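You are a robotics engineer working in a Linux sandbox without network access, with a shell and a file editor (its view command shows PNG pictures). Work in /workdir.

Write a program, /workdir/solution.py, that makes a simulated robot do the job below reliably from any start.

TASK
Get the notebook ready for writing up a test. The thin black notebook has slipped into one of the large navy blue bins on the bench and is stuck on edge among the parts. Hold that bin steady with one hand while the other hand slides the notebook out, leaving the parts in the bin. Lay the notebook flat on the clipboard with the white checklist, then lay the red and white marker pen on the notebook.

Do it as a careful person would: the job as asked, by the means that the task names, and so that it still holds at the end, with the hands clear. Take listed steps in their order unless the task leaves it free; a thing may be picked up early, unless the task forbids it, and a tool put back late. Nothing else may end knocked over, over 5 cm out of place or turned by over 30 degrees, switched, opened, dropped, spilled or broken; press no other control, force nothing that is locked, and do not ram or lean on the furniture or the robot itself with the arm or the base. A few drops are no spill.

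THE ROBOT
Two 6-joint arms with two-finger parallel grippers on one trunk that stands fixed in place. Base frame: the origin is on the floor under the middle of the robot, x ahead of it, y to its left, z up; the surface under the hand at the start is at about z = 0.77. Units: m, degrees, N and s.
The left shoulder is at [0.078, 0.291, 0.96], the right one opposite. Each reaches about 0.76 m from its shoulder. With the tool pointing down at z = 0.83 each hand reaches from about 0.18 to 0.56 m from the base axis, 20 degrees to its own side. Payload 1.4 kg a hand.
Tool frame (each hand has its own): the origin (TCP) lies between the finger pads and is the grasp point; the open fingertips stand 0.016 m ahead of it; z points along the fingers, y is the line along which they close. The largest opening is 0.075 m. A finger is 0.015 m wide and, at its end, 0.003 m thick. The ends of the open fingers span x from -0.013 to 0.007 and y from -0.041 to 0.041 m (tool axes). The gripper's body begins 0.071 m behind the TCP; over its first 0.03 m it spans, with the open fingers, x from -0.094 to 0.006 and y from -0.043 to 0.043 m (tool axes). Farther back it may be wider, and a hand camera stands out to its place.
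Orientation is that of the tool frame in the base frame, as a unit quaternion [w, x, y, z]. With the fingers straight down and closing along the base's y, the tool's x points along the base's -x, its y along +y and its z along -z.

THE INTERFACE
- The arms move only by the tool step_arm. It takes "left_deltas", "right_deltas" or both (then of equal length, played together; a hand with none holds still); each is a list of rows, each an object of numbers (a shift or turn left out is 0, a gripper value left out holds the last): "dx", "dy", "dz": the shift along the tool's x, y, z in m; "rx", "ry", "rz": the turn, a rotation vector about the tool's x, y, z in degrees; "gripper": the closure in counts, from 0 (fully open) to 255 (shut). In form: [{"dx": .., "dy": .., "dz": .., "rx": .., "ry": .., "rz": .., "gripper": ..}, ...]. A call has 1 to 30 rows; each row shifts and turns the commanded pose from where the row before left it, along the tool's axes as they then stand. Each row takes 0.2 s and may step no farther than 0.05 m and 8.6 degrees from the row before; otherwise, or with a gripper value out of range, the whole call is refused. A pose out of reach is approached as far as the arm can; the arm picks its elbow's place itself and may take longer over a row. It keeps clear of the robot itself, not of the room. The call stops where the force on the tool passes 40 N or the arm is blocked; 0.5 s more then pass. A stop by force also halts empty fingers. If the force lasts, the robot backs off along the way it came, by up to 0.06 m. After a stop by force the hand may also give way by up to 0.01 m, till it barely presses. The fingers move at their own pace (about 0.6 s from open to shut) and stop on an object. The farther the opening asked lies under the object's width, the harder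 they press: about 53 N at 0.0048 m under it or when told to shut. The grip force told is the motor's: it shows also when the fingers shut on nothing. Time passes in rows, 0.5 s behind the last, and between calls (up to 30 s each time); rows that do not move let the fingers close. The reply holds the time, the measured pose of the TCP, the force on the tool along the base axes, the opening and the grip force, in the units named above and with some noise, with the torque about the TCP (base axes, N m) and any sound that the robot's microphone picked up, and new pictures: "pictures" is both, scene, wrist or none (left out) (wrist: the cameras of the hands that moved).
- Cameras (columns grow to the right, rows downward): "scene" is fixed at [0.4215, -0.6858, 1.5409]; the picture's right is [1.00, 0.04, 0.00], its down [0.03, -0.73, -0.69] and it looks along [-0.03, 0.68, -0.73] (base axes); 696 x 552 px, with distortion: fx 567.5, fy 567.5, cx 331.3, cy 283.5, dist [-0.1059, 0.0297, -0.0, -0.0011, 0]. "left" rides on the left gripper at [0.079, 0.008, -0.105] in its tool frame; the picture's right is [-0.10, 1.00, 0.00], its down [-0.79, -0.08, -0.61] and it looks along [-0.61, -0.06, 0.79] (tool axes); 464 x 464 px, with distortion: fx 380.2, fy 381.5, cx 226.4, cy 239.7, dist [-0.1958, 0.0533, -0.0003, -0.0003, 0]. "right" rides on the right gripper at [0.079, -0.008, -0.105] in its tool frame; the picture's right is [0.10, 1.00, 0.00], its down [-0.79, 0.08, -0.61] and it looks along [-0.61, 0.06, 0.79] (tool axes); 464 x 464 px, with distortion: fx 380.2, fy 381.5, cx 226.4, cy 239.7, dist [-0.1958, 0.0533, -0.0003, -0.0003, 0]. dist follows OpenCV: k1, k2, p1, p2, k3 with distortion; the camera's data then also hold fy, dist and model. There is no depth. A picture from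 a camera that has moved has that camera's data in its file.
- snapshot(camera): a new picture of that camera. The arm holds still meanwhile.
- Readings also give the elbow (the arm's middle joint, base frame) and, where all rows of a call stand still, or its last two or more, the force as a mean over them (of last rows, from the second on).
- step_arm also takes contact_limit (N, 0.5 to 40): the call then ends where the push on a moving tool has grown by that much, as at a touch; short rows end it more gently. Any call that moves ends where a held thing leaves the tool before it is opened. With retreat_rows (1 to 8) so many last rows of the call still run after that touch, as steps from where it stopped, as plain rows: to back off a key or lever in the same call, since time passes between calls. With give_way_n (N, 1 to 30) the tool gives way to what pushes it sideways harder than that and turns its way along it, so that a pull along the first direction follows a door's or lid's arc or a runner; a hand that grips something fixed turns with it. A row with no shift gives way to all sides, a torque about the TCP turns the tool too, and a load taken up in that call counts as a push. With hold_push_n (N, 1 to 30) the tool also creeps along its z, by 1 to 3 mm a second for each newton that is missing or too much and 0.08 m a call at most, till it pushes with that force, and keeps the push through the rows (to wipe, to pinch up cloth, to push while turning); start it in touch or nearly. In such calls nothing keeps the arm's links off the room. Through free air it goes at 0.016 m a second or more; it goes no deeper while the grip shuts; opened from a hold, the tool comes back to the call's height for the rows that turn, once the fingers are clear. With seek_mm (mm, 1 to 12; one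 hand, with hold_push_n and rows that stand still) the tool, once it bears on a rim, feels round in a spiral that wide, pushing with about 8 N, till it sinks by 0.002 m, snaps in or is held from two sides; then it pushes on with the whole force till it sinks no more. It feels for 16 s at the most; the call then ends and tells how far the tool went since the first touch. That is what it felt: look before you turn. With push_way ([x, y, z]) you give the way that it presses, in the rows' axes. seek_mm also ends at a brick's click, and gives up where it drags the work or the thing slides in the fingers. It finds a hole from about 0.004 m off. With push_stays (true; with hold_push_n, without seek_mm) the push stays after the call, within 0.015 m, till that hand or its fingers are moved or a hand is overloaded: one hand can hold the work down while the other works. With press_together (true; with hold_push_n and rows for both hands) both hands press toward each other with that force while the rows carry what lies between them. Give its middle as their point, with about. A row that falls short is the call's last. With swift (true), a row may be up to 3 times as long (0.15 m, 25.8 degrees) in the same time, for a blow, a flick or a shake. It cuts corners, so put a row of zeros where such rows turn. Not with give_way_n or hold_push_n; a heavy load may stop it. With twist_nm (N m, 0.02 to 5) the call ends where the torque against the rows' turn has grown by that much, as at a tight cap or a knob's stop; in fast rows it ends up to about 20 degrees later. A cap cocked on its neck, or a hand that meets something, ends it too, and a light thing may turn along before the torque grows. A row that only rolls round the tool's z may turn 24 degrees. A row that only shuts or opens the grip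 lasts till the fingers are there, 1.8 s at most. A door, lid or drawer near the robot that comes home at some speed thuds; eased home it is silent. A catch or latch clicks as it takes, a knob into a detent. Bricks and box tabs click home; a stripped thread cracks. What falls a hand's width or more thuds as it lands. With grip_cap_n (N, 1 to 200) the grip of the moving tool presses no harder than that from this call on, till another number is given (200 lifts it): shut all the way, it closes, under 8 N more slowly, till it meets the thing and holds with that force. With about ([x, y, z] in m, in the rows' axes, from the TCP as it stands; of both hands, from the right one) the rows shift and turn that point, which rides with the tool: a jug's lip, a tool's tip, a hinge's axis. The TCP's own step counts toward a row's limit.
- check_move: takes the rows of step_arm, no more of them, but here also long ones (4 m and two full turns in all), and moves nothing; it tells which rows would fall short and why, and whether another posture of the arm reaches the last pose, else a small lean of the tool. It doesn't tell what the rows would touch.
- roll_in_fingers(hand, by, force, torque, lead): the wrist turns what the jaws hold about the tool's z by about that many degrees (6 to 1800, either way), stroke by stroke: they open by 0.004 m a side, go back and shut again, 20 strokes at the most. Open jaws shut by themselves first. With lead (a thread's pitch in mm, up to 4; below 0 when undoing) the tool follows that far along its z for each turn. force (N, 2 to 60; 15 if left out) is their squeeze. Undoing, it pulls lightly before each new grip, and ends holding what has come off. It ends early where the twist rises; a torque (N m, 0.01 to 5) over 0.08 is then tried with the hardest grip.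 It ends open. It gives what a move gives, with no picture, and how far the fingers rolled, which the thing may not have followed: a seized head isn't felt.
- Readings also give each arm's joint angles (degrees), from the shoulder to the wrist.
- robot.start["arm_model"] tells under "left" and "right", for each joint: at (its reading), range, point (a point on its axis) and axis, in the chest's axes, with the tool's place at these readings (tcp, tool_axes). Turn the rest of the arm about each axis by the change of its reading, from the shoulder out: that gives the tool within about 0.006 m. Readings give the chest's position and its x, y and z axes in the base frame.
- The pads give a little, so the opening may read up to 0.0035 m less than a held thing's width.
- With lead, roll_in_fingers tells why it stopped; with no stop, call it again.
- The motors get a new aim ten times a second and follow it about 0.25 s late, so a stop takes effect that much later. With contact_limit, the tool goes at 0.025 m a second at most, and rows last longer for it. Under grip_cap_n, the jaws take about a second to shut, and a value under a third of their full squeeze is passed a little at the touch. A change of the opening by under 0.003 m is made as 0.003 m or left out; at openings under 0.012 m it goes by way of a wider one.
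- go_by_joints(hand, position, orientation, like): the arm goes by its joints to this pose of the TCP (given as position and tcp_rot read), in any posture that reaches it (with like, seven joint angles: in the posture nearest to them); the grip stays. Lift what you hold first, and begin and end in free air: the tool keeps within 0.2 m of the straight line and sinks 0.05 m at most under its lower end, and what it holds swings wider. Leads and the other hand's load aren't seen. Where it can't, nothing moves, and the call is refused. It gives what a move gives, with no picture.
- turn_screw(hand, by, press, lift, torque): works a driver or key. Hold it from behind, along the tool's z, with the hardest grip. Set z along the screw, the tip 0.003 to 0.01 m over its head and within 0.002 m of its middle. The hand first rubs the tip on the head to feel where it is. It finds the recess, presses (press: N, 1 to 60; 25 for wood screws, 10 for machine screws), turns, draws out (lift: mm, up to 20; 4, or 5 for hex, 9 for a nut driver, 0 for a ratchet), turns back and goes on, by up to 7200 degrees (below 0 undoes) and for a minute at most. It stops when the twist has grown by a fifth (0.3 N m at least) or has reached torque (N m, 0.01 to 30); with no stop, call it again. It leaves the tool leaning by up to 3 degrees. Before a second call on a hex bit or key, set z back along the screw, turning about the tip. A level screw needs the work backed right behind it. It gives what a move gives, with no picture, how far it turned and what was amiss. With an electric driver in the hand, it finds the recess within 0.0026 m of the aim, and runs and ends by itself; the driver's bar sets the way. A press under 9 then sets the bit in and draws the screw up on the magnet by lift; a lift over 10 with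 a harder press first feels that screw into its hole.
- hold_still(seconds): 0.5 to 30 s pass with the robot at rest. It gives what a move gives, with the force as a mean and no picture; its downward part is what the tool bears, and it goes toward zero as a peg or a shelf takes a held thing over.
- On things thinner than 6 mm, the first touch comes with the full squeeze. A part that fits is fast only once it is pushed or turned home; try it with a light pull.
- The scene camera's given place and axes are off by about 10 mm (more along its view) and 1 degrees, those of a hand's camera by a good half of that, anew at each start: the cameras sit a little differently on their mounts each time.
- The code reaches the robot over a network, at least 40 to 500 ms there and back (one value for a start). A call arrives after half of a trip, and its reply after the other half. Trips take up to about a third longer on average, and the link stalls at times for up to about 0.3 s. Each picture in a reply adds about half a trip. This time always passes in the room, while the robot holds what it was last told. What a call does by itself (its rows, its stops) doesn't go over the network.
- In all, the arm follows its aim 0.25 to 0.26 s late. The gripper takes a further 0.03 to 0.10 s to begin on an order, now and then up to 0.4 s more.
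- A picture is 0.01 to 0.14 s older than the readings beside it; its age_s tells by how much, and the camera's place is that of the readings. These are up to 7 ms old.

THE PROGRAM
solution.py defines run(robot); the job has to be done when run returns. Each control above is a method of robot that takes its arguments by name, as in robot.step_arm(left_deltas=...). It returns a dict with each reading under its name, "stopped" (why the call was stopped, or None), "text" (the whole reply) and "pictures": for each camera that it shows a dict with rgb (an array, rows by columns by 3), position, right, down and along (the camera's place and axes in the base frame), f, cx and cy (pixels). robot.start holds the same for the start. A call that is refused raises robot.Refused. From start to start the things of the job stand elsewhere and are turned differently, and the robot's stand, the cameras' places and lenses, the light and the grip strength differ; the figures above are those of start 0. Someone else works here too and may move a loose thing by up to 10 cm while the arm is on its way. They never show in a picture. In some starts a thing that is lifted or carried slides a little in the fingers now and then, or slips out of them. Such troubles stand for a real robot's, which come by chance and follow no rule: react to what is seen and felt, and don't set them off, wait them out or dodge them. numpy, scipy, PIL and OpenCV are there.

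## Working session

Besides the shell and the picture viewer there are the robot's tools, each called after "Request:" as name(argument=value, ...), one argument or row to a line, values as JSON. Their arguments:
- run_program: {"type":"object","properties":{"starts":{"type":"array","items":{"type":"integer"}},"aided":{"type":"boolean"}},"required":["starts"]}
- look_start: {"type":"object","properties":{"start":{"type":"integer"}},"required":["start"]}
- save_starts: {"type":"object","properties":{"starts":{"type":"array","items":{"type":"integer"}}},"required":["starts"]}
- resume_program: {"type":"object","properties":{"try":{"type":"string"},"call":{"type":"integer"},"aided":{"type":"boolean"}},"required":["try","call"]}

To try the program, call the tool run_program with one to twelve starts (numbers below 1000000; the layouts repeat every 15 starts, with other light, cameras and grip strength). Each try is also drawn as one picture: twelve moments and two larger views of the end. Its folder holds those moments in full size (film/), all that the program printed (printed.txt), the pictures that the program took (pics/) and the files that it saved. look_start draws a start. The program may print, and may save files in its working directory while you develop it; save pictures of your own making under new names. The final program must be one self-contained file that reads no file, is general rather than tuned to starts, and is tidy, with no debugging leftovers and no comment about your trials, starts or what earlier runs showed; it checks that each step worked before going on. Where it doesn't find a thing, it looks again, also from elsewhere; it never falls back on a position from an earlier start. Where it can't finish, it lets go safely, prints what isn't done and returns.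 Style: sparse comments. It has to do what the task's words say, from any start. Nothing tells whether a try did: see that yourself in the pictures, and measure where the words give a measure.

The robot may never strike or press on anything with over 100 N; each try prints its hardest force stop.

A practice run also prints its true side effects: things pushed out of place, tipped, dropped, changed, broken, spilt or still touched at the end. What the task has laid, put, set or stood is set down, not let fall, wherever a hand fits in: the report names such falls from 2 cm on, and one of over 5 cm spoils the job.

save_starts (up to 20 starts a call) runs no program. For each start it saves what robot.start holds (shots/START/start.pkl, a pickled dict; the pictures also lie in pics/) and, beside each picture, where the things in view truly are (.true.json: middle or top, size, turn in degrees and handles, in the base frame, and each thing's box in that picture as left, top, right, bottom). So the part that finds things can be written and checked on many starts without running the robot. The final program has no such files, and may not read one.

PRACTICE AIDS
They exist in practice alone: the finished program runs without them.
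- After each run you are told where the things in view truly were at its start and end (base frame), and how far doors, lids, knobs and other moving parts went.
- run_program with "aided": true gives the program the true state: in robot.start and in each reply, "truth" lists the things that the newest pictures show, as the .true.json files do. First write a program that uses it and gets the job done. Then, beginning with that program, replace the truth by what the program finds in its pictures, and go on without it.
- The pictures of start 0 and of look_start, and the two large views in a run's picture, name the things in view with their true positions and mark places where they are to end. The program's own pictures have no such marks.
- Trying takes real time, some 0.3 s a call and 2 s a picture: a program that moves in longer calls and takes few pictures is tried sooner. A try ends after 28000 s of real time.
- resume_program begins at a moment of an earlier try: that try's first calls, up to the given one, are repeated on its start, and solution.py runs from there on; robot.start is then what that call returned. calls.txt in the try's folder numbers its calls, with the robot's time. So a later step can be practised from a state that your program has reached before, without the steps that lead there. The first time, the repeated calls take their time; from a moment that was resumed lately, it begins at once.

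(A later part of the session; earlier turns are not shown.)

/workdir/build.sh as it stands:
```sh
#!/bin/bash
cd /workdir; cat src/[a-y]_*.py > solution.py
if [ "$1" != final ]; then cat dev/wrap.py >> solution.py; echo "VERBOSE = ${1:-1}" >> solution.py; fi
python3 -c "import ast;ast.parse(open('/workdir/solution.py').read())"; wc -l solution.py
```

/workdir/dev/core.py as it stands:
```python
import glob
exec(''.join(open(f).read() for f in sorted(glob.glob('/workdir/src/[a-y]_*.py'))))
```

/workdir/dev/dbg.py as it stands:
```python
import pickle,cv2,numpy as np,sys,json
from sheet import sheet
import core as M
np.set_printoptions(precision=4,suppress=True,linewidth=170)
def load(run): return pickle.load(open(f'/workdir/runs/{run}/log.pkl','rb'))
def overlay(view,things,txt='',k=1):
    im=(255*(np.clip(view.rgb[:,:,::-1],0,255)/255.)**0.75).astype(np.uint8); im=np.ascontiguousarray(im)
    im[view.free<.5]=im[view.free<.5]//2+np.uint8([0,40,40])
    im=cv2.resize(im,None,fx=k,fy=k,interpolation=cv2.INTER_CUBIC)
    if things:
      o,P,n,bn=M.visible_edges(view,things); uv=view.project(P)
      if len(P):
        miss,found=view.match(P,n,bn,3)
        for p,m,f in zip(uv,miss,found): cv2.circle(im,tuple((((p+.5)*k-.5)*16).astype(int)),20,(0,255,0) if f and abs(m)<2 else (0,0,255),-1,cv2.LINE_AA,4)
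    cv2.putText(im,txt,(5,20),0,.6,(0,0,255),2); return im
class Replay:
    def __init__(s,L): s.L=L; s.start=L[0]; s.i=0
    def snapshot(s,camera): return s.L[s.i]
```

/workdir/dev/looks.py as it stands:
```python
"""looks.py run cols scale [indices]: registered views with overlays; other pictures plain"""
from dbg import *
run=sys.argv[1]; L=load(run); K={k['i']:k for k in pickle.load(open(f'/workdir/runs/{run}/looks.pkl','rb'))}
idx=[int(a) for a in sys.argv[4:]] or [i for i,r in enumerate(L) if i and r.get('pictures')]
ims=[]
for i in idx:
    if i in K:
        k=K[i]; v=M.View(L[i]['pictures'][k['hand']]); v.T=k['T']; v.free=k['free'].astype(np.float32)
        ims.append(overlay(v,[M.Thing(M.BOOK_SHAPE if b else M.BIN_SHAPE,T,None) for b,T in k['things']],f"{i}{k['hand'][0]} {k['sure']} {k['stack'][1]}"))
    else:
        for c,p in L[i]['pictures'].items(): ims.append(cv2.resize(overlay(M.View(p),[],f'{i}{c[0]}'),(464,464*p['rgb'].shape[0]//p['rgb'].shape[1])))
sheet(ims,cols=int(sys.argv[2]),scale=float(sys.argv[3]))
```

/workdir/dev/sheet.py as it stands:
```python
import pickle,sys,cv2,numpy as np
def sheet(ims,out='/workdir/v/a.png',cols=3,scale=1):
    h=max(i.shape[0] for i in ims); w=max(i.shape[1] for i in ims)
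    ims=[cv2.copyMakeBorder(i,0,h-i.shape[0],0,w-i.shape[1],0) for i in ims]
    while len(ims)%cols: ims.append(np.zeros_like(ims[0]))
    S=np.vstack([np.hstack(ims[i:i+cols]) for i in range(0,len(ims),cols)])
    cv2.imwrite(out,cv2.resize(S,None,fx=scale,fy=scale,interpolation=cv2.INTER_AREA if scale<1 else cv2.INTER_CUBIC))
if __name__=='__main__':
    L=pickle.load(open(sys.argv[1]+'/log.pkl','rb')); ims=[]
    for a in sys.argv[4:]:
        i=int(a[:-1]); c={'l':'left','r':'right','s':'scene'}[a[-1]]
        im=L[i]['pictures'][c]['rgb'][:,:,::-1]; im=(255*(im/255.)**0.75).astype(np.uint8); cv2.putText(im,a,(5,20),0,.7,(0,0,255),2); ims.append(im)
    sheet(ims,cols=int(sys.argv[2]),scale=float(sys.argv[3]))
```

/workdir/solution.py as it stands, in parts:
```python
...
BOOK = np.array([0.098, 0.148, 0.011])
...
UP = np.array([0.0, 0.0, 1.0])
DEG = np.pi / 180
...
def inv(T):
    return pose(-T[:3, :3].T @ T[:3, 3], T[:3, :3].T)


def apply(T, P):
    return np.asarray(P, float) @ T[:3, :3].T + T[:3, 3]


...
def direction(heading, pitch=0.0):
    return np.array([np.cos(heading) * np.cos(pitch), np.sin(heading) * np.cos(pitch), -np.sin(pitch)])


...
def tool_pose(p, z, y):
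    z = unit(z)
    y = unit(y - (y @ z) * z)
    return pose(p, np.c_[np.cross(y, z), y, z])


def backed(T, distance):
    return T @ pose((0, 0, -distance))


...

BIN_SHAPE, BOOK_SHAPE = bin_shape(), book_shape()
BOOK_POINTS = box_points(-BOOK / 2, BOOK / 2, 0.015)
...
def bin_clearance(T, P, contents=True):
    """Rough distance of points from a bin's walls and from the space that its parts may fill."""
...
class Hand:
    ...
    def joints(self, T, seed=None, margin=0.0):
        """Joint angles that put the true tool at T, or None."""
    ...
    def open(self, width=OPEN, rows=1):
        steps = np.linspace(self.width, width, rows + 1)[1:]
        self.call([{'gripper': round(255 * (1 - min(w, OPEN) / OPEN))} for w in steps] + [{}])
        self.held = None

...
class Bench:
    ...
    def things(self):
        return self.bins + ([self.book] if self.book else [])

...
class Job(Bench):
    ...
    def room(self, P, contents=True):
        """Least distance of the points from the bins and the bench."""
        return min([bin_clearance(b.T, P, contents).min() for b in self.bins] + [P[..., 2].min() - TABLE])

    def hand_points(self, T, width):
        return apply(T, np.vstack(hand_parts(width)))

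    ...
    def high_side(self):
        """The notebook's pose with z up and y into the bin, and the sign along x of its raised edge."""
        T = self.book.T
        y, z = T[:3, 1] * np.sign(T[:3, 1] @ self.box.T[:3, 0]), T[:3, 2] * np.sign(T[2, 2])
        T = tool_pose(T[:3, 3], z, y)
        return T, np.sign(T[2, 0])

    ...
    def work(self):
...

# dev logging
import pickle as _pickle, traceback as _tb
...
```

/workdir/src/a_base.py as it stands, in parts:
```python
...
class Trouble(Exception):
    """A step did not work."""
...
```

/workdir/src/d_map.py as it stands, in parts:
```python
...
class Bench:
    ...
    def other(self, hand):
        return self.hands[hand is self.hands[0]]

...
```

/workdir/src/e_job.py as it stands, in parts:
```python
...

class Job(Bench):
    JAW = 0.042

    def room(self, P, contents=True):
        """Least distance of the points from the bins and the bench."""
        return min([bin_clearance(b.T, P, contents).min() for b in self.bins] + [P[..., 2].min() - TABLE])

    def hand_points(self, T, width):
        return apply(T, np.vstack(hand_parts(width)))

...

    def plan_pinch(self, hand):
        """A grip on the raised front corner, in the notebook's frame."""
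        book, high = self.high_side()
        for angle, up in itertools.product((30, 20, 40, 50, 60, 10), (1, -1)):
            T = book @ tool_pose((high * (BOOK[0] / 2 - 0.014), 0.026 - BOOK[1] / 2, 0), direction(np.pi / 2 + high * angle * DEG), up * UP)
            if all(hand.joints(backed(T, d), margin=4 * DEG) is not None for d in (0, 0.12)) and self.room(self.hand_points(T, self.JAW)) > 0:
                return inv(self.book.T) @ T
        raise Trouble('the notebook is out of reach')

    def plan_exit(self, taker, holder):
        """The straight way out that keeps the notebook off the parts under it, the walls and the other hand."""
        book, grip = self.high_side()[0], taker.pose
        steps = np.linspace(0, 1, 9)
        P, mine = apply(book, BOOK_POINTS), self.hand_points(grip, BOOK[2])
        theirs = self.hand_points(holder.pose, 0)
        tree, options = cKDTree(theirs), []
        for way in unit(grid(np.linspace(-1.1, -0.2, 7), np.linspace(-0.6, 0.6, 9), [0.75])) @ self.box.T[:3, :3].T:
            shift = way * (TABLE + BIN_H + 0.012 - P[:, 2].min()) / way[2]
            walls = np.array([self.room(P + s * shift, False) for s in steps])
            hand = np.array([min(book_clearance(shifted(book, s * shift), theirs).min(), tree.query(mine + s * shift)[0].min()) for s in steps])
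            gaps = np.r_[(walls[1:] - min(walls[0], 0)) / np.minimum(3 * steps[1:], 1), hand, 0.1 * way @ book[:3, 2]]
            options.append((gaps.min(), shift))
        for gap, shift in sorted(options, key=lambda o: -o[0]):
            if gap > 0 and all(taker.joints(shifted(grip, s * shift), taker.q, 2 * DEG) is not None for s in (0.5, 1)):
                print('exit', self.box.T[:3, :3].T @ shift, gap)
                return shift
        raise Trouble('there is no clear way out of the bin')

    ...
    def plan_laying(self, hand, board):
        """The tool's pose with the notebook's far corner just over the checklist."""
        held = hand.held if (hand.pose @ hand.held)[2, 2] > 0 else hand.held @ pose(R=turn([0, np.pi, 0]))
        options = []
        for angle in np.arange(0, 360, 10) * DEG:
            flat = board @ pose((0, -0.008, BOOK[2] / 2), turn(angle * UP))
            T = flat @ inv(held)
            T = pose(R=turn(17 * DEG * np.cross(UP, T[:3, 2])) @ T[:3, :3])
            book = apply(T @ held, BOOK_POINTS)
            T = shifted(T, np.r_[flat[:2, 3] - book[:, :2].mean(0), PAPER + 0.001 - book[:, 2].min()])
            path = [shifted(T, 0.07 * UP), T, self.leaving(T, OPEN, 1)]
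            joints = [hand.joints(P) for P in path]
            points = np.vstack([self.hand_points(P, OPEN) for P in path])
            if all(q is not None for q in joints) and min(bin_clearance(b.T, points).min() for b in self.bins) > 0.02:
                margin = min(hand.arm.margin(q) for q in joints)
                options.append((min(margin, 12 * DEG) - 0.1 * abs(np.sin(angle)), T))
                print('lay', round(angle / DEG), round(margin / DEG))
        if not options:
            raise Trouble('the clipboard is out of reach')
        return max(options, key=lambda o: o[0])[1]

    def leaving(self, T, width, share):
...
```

View /workdir/v/a.png

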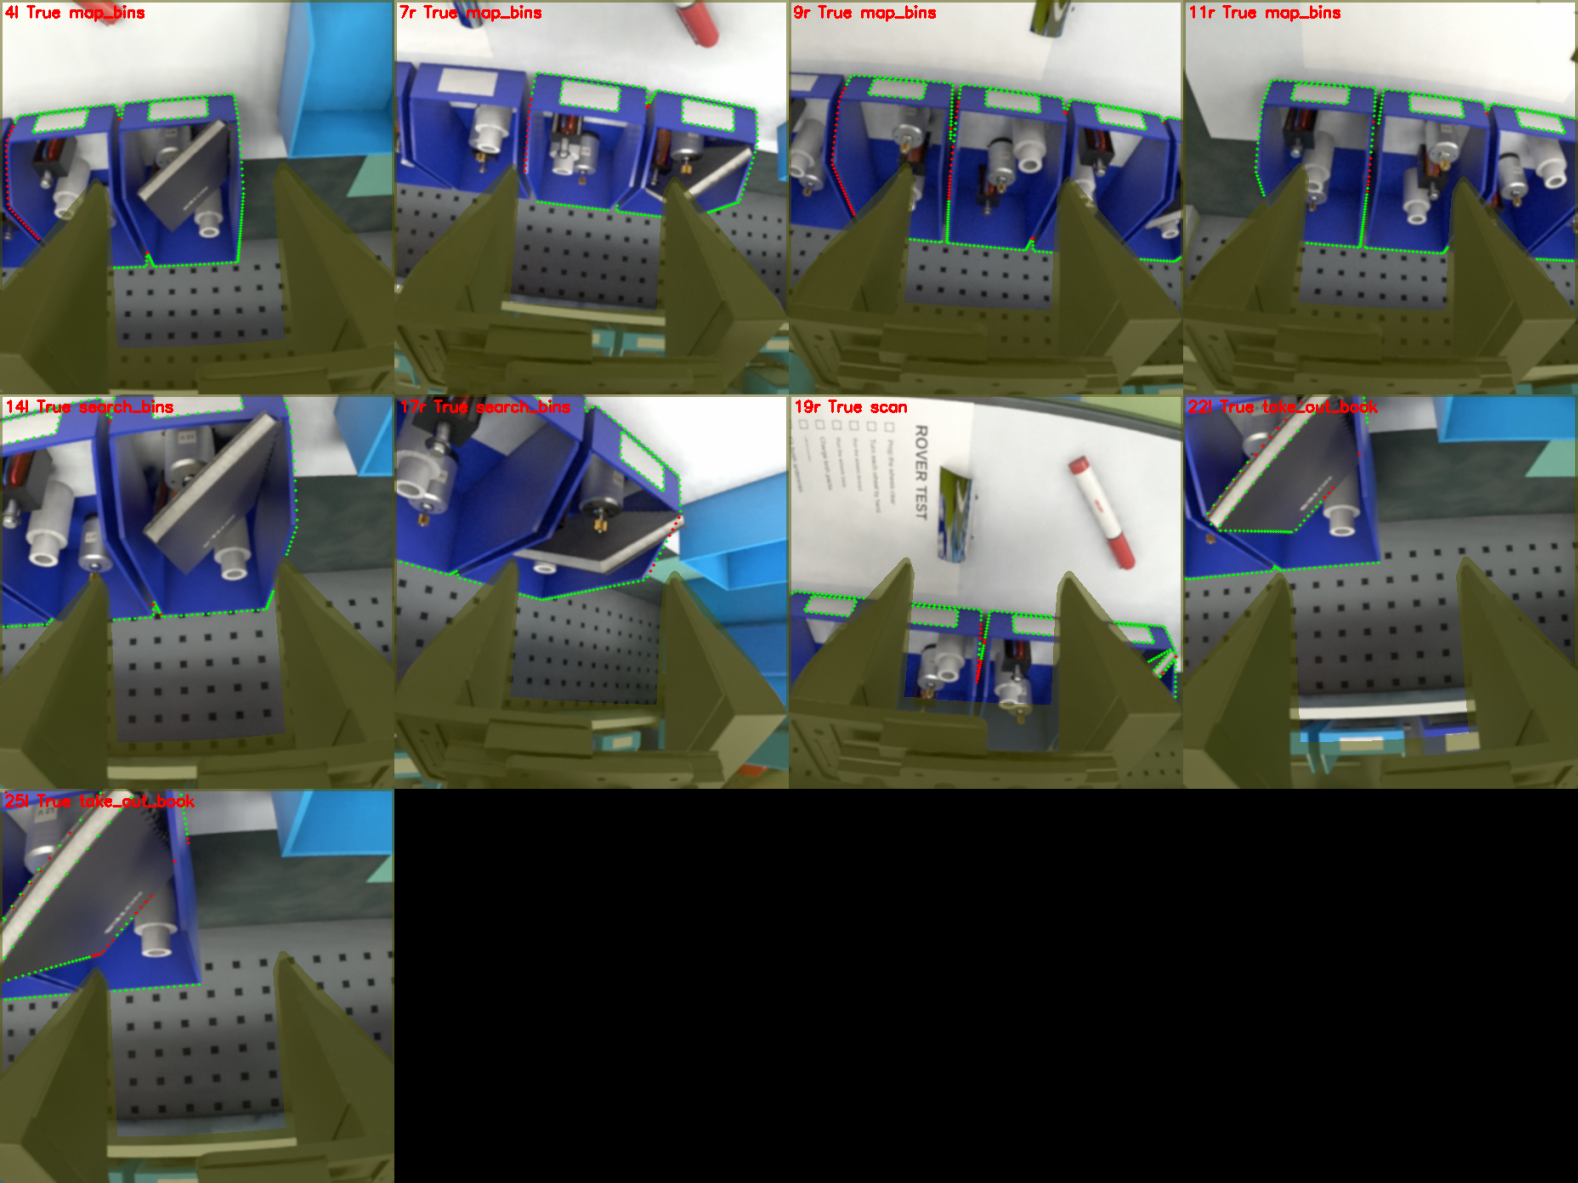

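View /workdir/runs/007_start0/film.png

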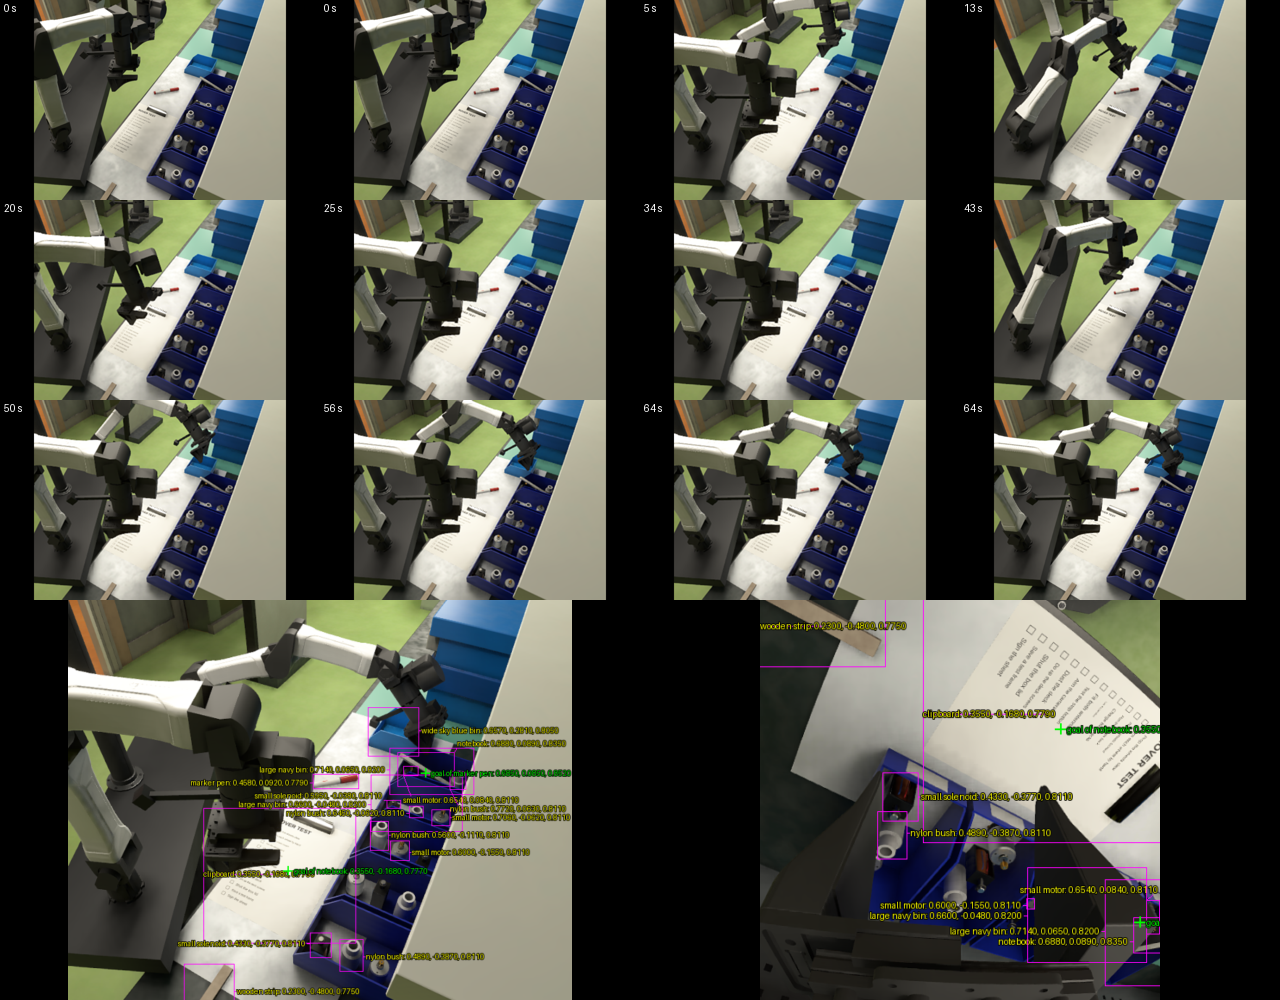

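```bash
cd /workdir/dev && cat >> dbg.py <<'E'
class End(Exception): pass
class Tape:
    """returns the logged replies in order"""
    Refused=RuntimeError
    def __init__(s,L,stop=None): s.L=L; s.start=L[0]; s.i=0; s.stop=stop or len(L)-1
    def __getattr__(s,name):
        def f(**kw):
            if s.i>=s.stop: raise End
            s.i+=1; assert s.L[s.i]['call']==name,(s.i,name,s.L[s.i]['call']); return s.L[s.i]
        return f
def replay(run,stop=None):
    """the run's own program up to a call, then turned into the current classes"""
    src=open(f'/workdir/runs/{run}/solution.py').read().split('# dev logging')[0]; ns={}; exec(src,ns); ns['print']=lambda *a,**k:None
    j=ns['Job'](Tape(load(run),stop))
    try: j.work()
    except (End,ns['Trouble']) as e: print('ended',repr(e),j.robot.i)
    j.__class__=M.Job
    for h in j.hands: h.__class__=M.Hand; h.arm.__class__=M.Arm
    for t in j.things(): t.__class__=M.Thing; t.shape=M.BIN_SHAPE if t.shape is ns['BIN_SHAPE'] else M.BOOK_SHAPE
    return j
E
cat > t18.py <<'E'
from dbg import *
from core import *
j=replay('007_start0'); hand=j.hands[1]; print(j.hands[0].q/DEG, inv(j.box.T)@j.hands[0].pose)
book,high=j.high_side()
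for angle,up in itertools.product((10,20,30,40,50,60),(1,)):
    T = book @ tool_pose((high * (BOOK[0] / 2 - 0.014), 0.026 - BOOK[1] / 2, 0), direction(np.pi / 2 + high * angle * DEG), up * UP)
    q=[hand.joints(backed(T,d)) for d in (0,.12)]
    P=j.hand_points(T,j.JAW); c=bin_clearance(j.box.T,P)
    print(angle,high,[None if x is None else (x/DEG).round() for x in q],j.room(P),j.room(P,False),apply(inv(T),P[c.argmin()]),apply(inv(j.box.T),P[c.argmin()]))
E
python3 t18.py
```

```text
ended Trouble('the notebook is out of reach') 30
[13.2729 67.0407 35.4832 32.6361 81.5977 -9.5731] [[-0.718  -0.0025  0.696  -0.0553]
 [-0.0043  1.     -0.0008  0.0555]
 [-0.696  -0.0035 -0.718   0.0877]
 [ 0.      0.      0.      1.    ]]
10 1.0 [array([ 41.,  70.,  40.,  19., 137.,  86.]), array([ 51.,  52.,  61.,  26., 144.,  98.])] -0.0039072858658471404 0.008366170085402434 [ 0.006 -0.023  0.016] [-0.065  -0.0285  0.0751]
20 1.0 [array([ 38.,  65.,  47.,  16., 124.,  84.]), array([ 47.,  43.,  73.,  18., 131.,  92.])] -0.004867684577002082 0.004169808992634666 [ 0.006 -0.023  0.016] [-0.0672 -0.0267  0.0741]
30 1.0 [array([ 35.,  63.,  49.,  16., 112.,  83.]), array([ 41.,  38.,  79.,  14., 117.,  87.])] -0.005489154852725983 0.00021653239990361128 [ 0.006 -0.023  0.016] [-0.0697 -0.0252  0.0735]
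40 1.0 [array([ 32.,  64.,  47.,  18., 100.,  81.]), array([ 35.,  36.,  80.,  15., 102.,  83.])] -0.005752813633170303 0.001552975206446104 [ 0.006 -0.023  0.016] [-0.0724 -0.024   0.0732]
50 1.0 [array([29., 67., 40., 24., 88., 79.]), array([29., 37., 76., 18., 88., 79.])] -0.005650649779709124 0.0023142095675294516 [ 0.006 -0.023  0.016] [-0.0752 -0.0231  0.0733]
60 1.0 [array([26., 77., 19., 36., 76., 77.]), array([24., 42., 68., 24., 74., 75.])] -0.005185767489332235 -0.0014034601730549892 [ 0.006 -0.023  0.016] [-0.0781 -0.0226  0.0738]
```

```bash
cd /workdir/dev && cat > t18.py <<'E'
from dbg import *
from core import *
j=replay('007_start0'); hand=j.hands[1]
book,high=j.high_side(); theirs=cKDTree(j.hand_points(j.hands[0].pose,0))
for (ix,iy),angle in itertools.product(((.014,.026),(.012,.018),(.016,.018)),(10,20,30,40,50)):
    T = book @ tool_pose((high * (BOOK[0] / 2 - ix), iy - BOOK[1] / 2, 0), direction(np.pi / 2 + high * angle * DEG), UP)
    q=hand.joints(T)
    P=j.hand_points(T,.034); c=np.min([bin_clearance(b.T,P,False) for b in j.bins],0)
    print(ix,iy,angle,(q/DEG).round(),round(j.room(P),4),round(j.room(P,False),4),apply(inv(T),P[c.argmin()]),apply(inv(j.box.T),P[c.argmin()]),theirs.query(P)[0].min().round(3))
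E
python3 t18.py
```

```text
ended Trouble('the notebook is out of reach') 30
0.014 0.026 10 [ 41.  70.  40.  19. 137.  86.] -0.0011 0.0092 [-0.0242 -0.0215 -0.005 ] [-0.0717 -0.0527  0.1021] 0.003
0.014 0.026 20 [ 38.  65.  47.  16. 124.  84.] -0.002 0.005 [-0.0242 -0.0215 -0.005 ] [-0.0677 -0.0524  0.1005] 0.007
0.014 0.026 30 [ 35.  63.  49.  16. 112.  83.] -0.0027 0.0029 [-0.0242 -0.0215 -0.005 ] [-0.0639 -0.0516  0.0986] 0.016
0.014 0.026 40 [ 32.  64.  47.  18. 100.  81.] -0.0029 0.0042 [-0.0242 -0.0215 -0.005 ] [-0.0606 -0.0503  0.0962] 0.019
0.014 0.026 50 [29. 67. 40. 24. 88. 79.] -0.0028 0.0009 [-0.0274 -0.023  -0.0165] [-0.0603 -0.0576  0.1009] 0.023
0.012 0.018 10 [ 41.  68.  43.  18. 137.  87.] 0.0028 0.0096 [-0.0149 -0.02    0.006 ] [-0.0723 -0.0449  0.0971] 0.003
0.012 0.018 20 [ 39.  63.  50.  15. 125.  85.] 0.0018 0.0109 [-0.0149 -0.02    0.006 ] [-0.0705 -0.0436  0.0953] 0.007
0.012 0.018 30 [ 36.  61.  52.  15. 113.  83.] 0.0012 0.0088 [-0.0243 -0.0215 -0.005 ] [-0.071  -0.0532  0.1024] 0.017
0.012 0.018 40 [ 33.  62.  50.  17. 100.  81.] 0.0009 0.0047 [-0.0243 -0.0215 -0.005 ] [-0.0677 -0.0519  0.1001] 0.019
0.012 0.018 50 [29. 64. 44. 22. 88. 79.] 0.001 0.0044 [-0.0243 -0.0215 -0.005 ] [-0.0648 -0.0501  0.0974] 0.023
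0.016 0.018 10 [ 42.  69.  41.  19. 137.  87.] 0.0003 0.0126 [-0.0149 -0.02    0.006 ] [-0.0732 -0.0419  0.0945] 0.004
0.016 0.018 20 [ 39.  65.  48.  16. 125.  85.] -0.0007 0.0124 [-0.0243 -0.0215 -0.005 ] [-0.0757 -0.0511  0.1019] 0.009
0.016 0.018 30 [ 36.  62.  51.  16. 113.  83.] -0.0013 0.0082 [-0.0243 -0.0215 -0.005 ] [-0.0719 -0.0503  0.0999] 0.016
0.016 0.018 40 [ 33.  63.  49.  18. 100.  82.] -0.0016 0.0056 [-0.0243 -0.0215 -0.005 ] [-0.0686 -0.0489  0.0975] 0.017
0.016 0.018 50 [30. 65. 43. 22. 88. 80.] -0.0015 0.0033 [-0.034  -0.023  -0.0165] [-0.0625 -0.0593  0.1033] 0.02
```

```bash
cd /workdir && python3 - <<'E'
s=open('src/e_job.py').read()
a=s.index('    def plan_pinch('); b=s.index('    def plan_exit(')
s=s[:a]+'''    def plan_pinch(self, hand):
        """A grip on the raised front corner, in the notebook's frame, with the most room round the hand."""
        book, high = self.high_side()
        theirs, options = cKDTree(self.hand_points(self.other(hand).pose, 0)), []
        for angle, up in itertools.product(np.arange(15, 70, 5) * DEG, (1, -1)):
            T = book @ tool_pose((high * (BOOK[0] / 2 - 0.014), 0.02 - BOOK[1] / 2, 0), direction(np.pi / 2 + high * angle), up * UP)
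            P = self.hand_points(T, self.JAW)
            room = min(self.room(P, False), self.room(P) + 0.01, 0.3 * theirs.query(P)[0].min())
            if room > 0 and all(hand.joints(backed(T, d), margin=4 * DEG) is not None for d in (0, 0.12)):
                options.append((room, inv(self.book.T) @ T))
                print('pinch', round(angle / DEG), round(room, 4))
        return best_of(options, 'the notebook is out of reach')

'''+s[b:]
s=s.replace("JAW = 0.042","JAW = 0.034")
s=s.replace("""        if not options:
            raise Trouble('the clipboard is out of reach')
        return max(options, key=lambda o: o[0])[1]
""","""        return best_of(options, 'the clipboard is out of reach')
""")
s=s.replace('''class Job(Bench):''','''def best_of(options, complaint):
    if not options:
        raise Trouble(complaint)
    return max(options, key=lambda option: option[0])[1]


class Job(Bench):''')
open('src/e_job.py','w').write(s)
E
./build.sh
```

```text
1142 solution.py
```

Request:
run_program(
  starts=[0],
)

```text
start 0: the program ran to its end; ended at 150 s after 90 calls; force stops 0; side effects: none; picture: runs/008_start0/film.png
truly, at the start (base frame, m): large navy bin middle [0.714, 0.065, 0.82], turned -116.0 degrees; notebook middle [0.687, 0.088, 0.836], turned -98.0 degrees; clipboard middle [0.355, -0.168, 0.779], turned -26.0 degrees; marker pen middle [0.458, 0.092, 0.779], turned 16.0 degrees; small motor middle [0.502, -0.233, 0.811], turned -116.0 degrees; nylon bush middle [0.56, -0.111, 0.811], turned -116.0 degrees; small solenoid middle [0.433, -0.377, 0.811], turned -116.0 degrees; small solenoid middle [0.552, -0.255, 0.811], turned -116.0 degrees; large navy bin middle [0.552, -0.273, 0.82], turned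 -116.0 degrees; small motor middle [0.6, -0.155, 0.811], turned -116.0 degrees; small solenoid middle [0.595, -0.038, 0.811], turned -116.0 degrees; nylon bush middle [0.489, -0.387, 0.811], turned -116.0 degrees; large navy bin middle [0.606, -0.161, 0.82], turned -116.0 degrees; small motor middle [0.654, 0.084, 0.811], turned -116.0 degrees; large navy bin middle [0.498, -0.386, 0.82], turned -116.0 degrees; wooden strip middle [0.23, -0.48, 0.775], turned -116.0 degrees
truly, at the end (base frame, m): large navy bin middle [0.714, 0.065, 0.82], turned -116.0 degrees; notebook middle [0.352, -0.178, 0.78], turned -64.0 degrees; clipboard middle [0.348, -0.166, 0.779], turned -24.0 degrees; marker pen middle [0.458, 0.092, 0.779], turned 16.0 degrees; nylon bush middle [0.523, -0.157, 0.811], turned -104.0 degrees; small motor middle [0.488, -0.277, 0.811], turned -104.0 degrees; small motor middle [0.571, -0.192, 0.811], turned -104.0 degrees; small solenoid middle [0.571, -0.061, 0.811], turned -106.0 degrees; small solenoid middle [0.541, -0.289, 0.811], turned -103.0 degrees; large navy bin middle [0.578, -0.196, 0.82], turned -103.0 degrees; large navy bin middle [0.545, -0.307, 0.82], turned -103.0 degrees; small solenoid middle [0.433, -0.418, 0.811], turned -103.0 degrees; nylon bush middle [0.624, -0.082, 0.811], turned -109.0 degrees; small solenoid middle [0.622, -0.215, 0.811], turned -103.0 degrees; nylon bush middle [0.593, -0.311, 0.811], turned -103.0 degrees; nylon bush middle [0.49, -0.417, 0.811], turned -104.0 degrees
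look 4 l ['map_bins', 'peer'] True 0.86 209 [  1  -4 -19] 3.9 2 
look 7 r ['map_bins', 'peer'] True 0.91 183 [12 -9 -5] 4.1 2 
look 9 r ['map_bins', 'peer'] True 0.83 296 [0 1 3] 0.3 4 
look 11 r ['map_bins', 'peer'] True 0.96 270 [-1  0 -3] 0.2 5 
look 14 l ['search_bins', 'peer'] True 0.98 133 [4 2 7] 0.9 5 
look 17 r ['search_bins', 'peer'] True 0.94 115 [ 0 -9 -1] 0.7 5 
look 19 r ['scan', 'peer'] True 0.9 214 [ 1 -3  1] 0.8 5 (np.float64(0.89), array([-0.032,  0.006,  0.065]))
look 22 l ['take_out_book', 'hold_bin'] True 0.89 108 [ 4 -2  8] 1.1 5 (np.float64(0.83), array([-0.033,  0.007,  0.064]))
look 26 l ['take_out_book', 'hold_bin'] True 0.77 106 [2 0 0] 0.2 5 (np.float64(0.67), array([-0.033,  0.007,  0.064]))
pinch 15 0.0012
pinch 20 0.0009
pinch 25 0.0037
pinch 30 0.0041
pinch 35 0.0037
pinch 35 0.0019
pinch 40 0.0043
pinch 40 0.0012
pinch 45 0.0052
pinch 45 0.0009
pinch 50 0.0034
pinch 50 0.001
pinch 55 0.0015
pinch 55 0.0018
pinch 60 0.0027
pinch 65 0.0037
look 37 r ['take_out_book', 'pinch_book'] True 0.91 262 [-1  3 -2] 0.5 5 (np.float64(0.83), array([-0.035,  0.008,  0.065]))
look 40 r ['take_out_book', 'pinch_book'] True 0.82 227 [0 2 0] 0.2 5 (np.float64(0.64), array([-0.035,  0.008,  0.065]))
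exit [-0.0918 -0.0635  0.1059] 0.006955077747177046
lay 300 7
lay 310 13
lay 320 12
look 66 l ['take_out_book', '_dlook'] True 0.98 49 [0 0 0] 0.4 5 
look 68 r ['lay_book', '_dlook'] False 0.14 155 [0 0 0] 0.0 5 
lay 300 7
lay 310 13
lay 320 12
look 71 r ['lay_book', '_dlook'] True 0.62 120 [ 3 -3 -3] 0.9 5 
lay 300 7
lay 310 13
lay 320 12
look 90 r ['peer', '_dlook'] False 0.07 168 [0 0 0] 0.0 5 
calls 91 time 149.9
```

View /workdir/runs/008_start0/film.png

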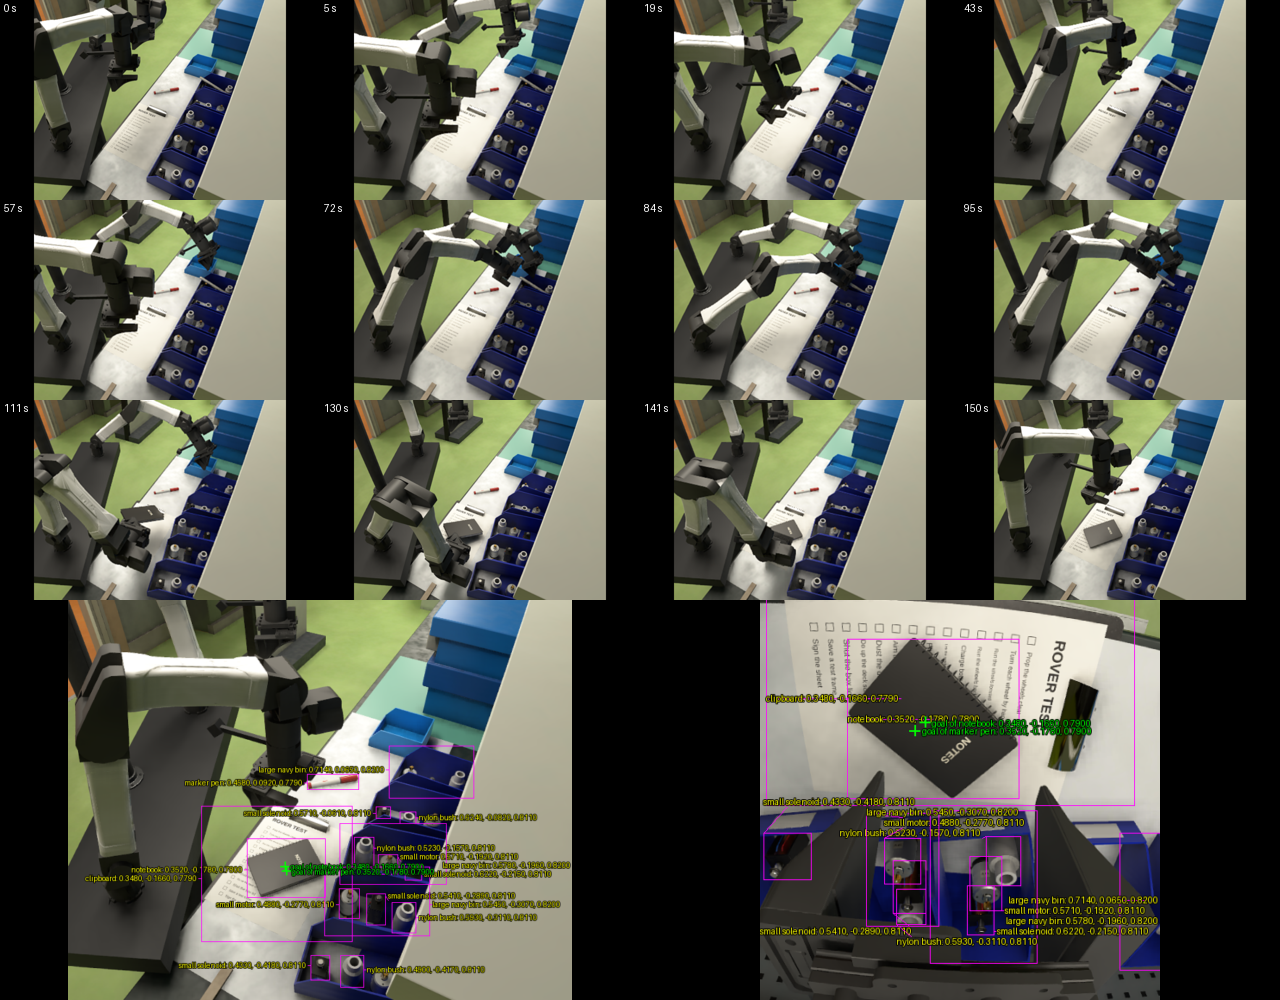

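```bash
cd /workdir && python3 dev/looks.py 008_start0 4 0.85 37 40 66 68 71 72 77 79 90; cat > dev/calls.py <<'E'
from dbg import *
L=load(sys.argv[1])
for i in range(int(sys.argv[2]),min(len(L),int(sys.argv[3])+1)):
    r=L[i]; kw=r.get('kw',{}); h='left' if 'left_deltas' in kw else 'right' if 'right_deltas' in kw else None
    if h: print(i,h[0],'/'.join(r['stack'][1:-1] or r['stack'])[-34:],len(kw[h+'_deltas']),np.round(r[h+'_position'],3),'F',np.round(r[h+'_contact_force']).astype(int),'w',r[h+'_grip_width'],np.round(r[h+'_joint angles']).astype(int)[[0,1,3,4,5,6]],r['stopped'] or '')
    else: print(i,r['call'],kw.get('camera',''))
E
python3 dev/calls.py 008_start0 35 90
```

```text
35 l take_out_book/hold_bin/shut 3 [0.692 0.134 0.864] F [ 2 -1  0] w 0.0027 [ 13  67  36  32  82 -10] 
36 r take_out_book/pinch_book/go/follow 16 [0.55  0.047 0.962] F [-5 -4 -1] w 0.075 [33 36 79 17 95 81] 
37 snapshot right
38 r e_out_book/pinch_book/slide/follow 4 [0.573 0.055 0.946] F [-7 -5 -1] w 0.075 [32 42 73 16 95 81] 
39 r e_out_book/pinch_book/slide/follow 4 [0.595 0.064 0.93 ] F [-6 -3  0] w 0.075 [32 48 65 18 95 81] 
40 snapshot right
41 r take_out_book/pinch_book/open 2 [0.595 0.065 0.93 ] F [-4 -3  0] w 0.0342 [32 49 64 18 94 81] 
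42 r e_out_book/pinch_book/slide/follow 2 [0.605 0.069 0.92 ] F [-7 -5  0] w 0.0342 [31 52 61 18 94 81] 
43 r e_out_book/pinch_book/slide/follow 2 [0.616 0.07  0.909] F [-12  -6  -1] w 0.0342 [31 56 56 19 94 81] 
44 r e_out_book/pinch_book/slide/follow 2 [0.626 0.074 0.898] F [-10  -5   0] w 0.0342 [31 60 50 21 94 81] 
45 r e_out_book/pinch_book/slide/follow 2 [0.636 0.077 0.889] F [-15  -9   0] w 0.0342 [31 64 45 22 94 81] 
46 r _out_book/pinch_book/settle/follow 1 [0.636 0.078 0.888] F [-9 -4  0] w 0.0342 [31 64 45 22 94 81] 
47 r take_out_book/pinch_book/shut 3 [0.637 0.077 0.889] F [-4 -3  1] w 0.0126 [31 64 44 22 94 81] 
48 r take_out_book/slide/follow 2 [0.629 0.076 0.892] F [11  6 -1] w 0.0126 [31 61 50 20 94 81] 
49 r take_out_book/slide/follow 3 [0.615 0.073 0.904] F [10  5 -1] w 0.0126 [31 56 55 20 94 81] 
50 r take_out_book/slide/follow 2 [0.606 0.072 0.913] F [ 8  5 -2] w 0.0126 [32 54 58 20 95 81] 
51 r take_out_book/slide/follow 3 [0.594 0.071 0.925] F [12  8 -2] w 0.0126 [32 50 63 18 95 82] 
52 r take_out_book/slide/follow 2 [0.586 0.068 0.933] F [ 2  0 -3] w 0.0126 [33 47 65 19 96 82] 
53 r take_out_book/slide/follow 3 [0.574 0.067 0.944] F [-1 -2 -2] w 0.0126 [33 44 69 19 96 82] 
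54 r take_out_book/slide/follow 2 [0.564 0.067 0.953] F [11  6 -2] w 0.0126 [34 42 70 20 97 83] 
55 r take_out_book/slide/follow 2 [0.556 0.066 0.968] F [6 4 0] w 0.0126 [34 39 72 20 97 83] 
56 r take_out_book/slide/follow 2 [0.544 0.063 0.974] F [ 7  3 -1] w 0.0126 [35 36 76 20 97 84] 
57 r take_out_book/slide/follow 2 [0.537 0.065 0.985] F [ 1  0 -2] w 0.0126 [36 34 76 21 98 84] 
58 r take_out_book/slide/follow 2 [0.526 0.061 0.997] F [6 4 0] w 0.0126 [36 31 79 21 98 84] 
59 r take_out_book/go/follow 20 [ 0.322 -0.242  0.946] F [ 0  1 -4] w 0.0126 [-24  10 131  43  17  -8] 
60 l take_out_book/open 3 [0.692 0.134 0.864] F [ 2 -1  1] w 0.0338 [ 13  67  36  32  82 -10] 
61 l take_out_book/slide/follow 3 [0.677 0.139 0.885] F [ 9 -2  0] w 0.0338 [ 13  60  46  30  81 -10] 
62 l take_out_book/slide/follow 3 [0.663 0.148 0.896] F [ 5 -2  0] w 0.0338 [ 12  54  54  28  81 -11] 
63 l take_out_book/slide/follow 3 [0.646 0.156 0.912] F [14 -4  1] w 0.0338 [ 12  48  60  27  81 -11] 
64 l take_out_book/slide/follow 3 [0.632 0.162 0.927] F [ 7 -2  2] w 0.0338 [ 12  44  65  27  81 -11] 
65 l take_out_book/open 2 [0.631 0.164 0.926] F [-2  1 -2] w 0.0745 [ 12  43  66  27  81 -11] 
66 snapshot left
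67 l take_out_book/park/go/follow 14 [0.264 0.321 1.029] F [ 3 -1  4] w 0.0745 [ -5  -7 100  84  90  -4] 
68 snapshot right
69 r lay_book/slide/follow 5 [ 0.324 -0.242  0.908] F [-1  0  0] w 0.0126 [-24  17 134  32  15  -7] 
70 r lay_book/slide/follow 5 [ 0.323 -0.242  0.872] F [ 0 -1  1] w 0.0126 [-24  25 134  26  14  -9] 
71 snapshot right
72 snapshot scene
73 r lay_book/slide/follow 3 [ 0.322 -0.239  0.854] F [ 0 -2  0] w 0.0126 [-24  29 136  20  14  -8] 
74 r lay_book/slide/follow 3 [ 0.319 -0.236  0.834] F [-2  3  2] w 0.0126 [-23  34 136  16  14  -8] 
75 r lay_book/settle/follow 1 [ 0.322 -0.238  0.835] F [ 1  0 -4] w 0.0126 [-23  34 136  16  14  -8] 
76 r lay_book/settle/follow 1 [ 0.32  -0.237  0.836] F [ 1 -2 -5] w 0.0126 [-23  34 136  16  14  -8] 
77 snapshot scene
78 r lay_book/open 6 [ 0.32  -0.236  0.841] F [ 0  1 -2] w 0.0601 [-23  33 136  17  12  -8] 
79 snapshot scene
80 r lay_book/slide/follow 3 [ 0.321 -0.236  0.825] F [-1  2  1] w 0.0601 [-23  36 136  12  13  -7] 
81 r lay_book/slide/follow 8 [ 0.32  -0.242  0.828] F [ 3 -3 -4] w 0.0601 [-21  26 138  14  27  -1] 
82 r lay_book/slide/follow 8 [ 0.315 -0.244  0.823] F [ 4 -4 -5] w 0.0601 [-17  19 139  17  40   5] 
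83 r lay_book/slide/follow 4 [ 0.316 -0.25   0.824] F [ 0  0 -2] w 0.0598 [-16  17 138  20  46   6] 
84 r lay_book/slide/follow 2 [ 0.311 -0.264  0.821] F [-2  3  2] w 0.0598 [-19  18 137  23  46   2] 
85 r lay_book/slide/follow 2 [ 0.305 -0.279  0.82 ] F [-2  4  1] w 0.0598 [-22  18 136  26  46  -2] 
86 r lay_book/slide/follow 3 [ 0.307 -0.28   0.87 ] F [ 0  0 -3] w 0.0598 [-22   9 132  38  47  -2] 
87 r lay_book/slide/follow 3 [ 0.305 -0.279  0.92 ] F [-1  1 -3] w 0.0598 [-22   3 126  51  47  -2] 
88 r lay_book/open 2 [ 0.305 -0.279  0.92 ] F [ 2  1 -1] w 0.075 [-22   3 126  51  47  -2] 
89 r peer/go/follow 8 [ 0.317 -0.137  0.98 ] F [-4 -3 -4] w 0.075 [24 11 93 75 86 49] 
90 snapshot right
```

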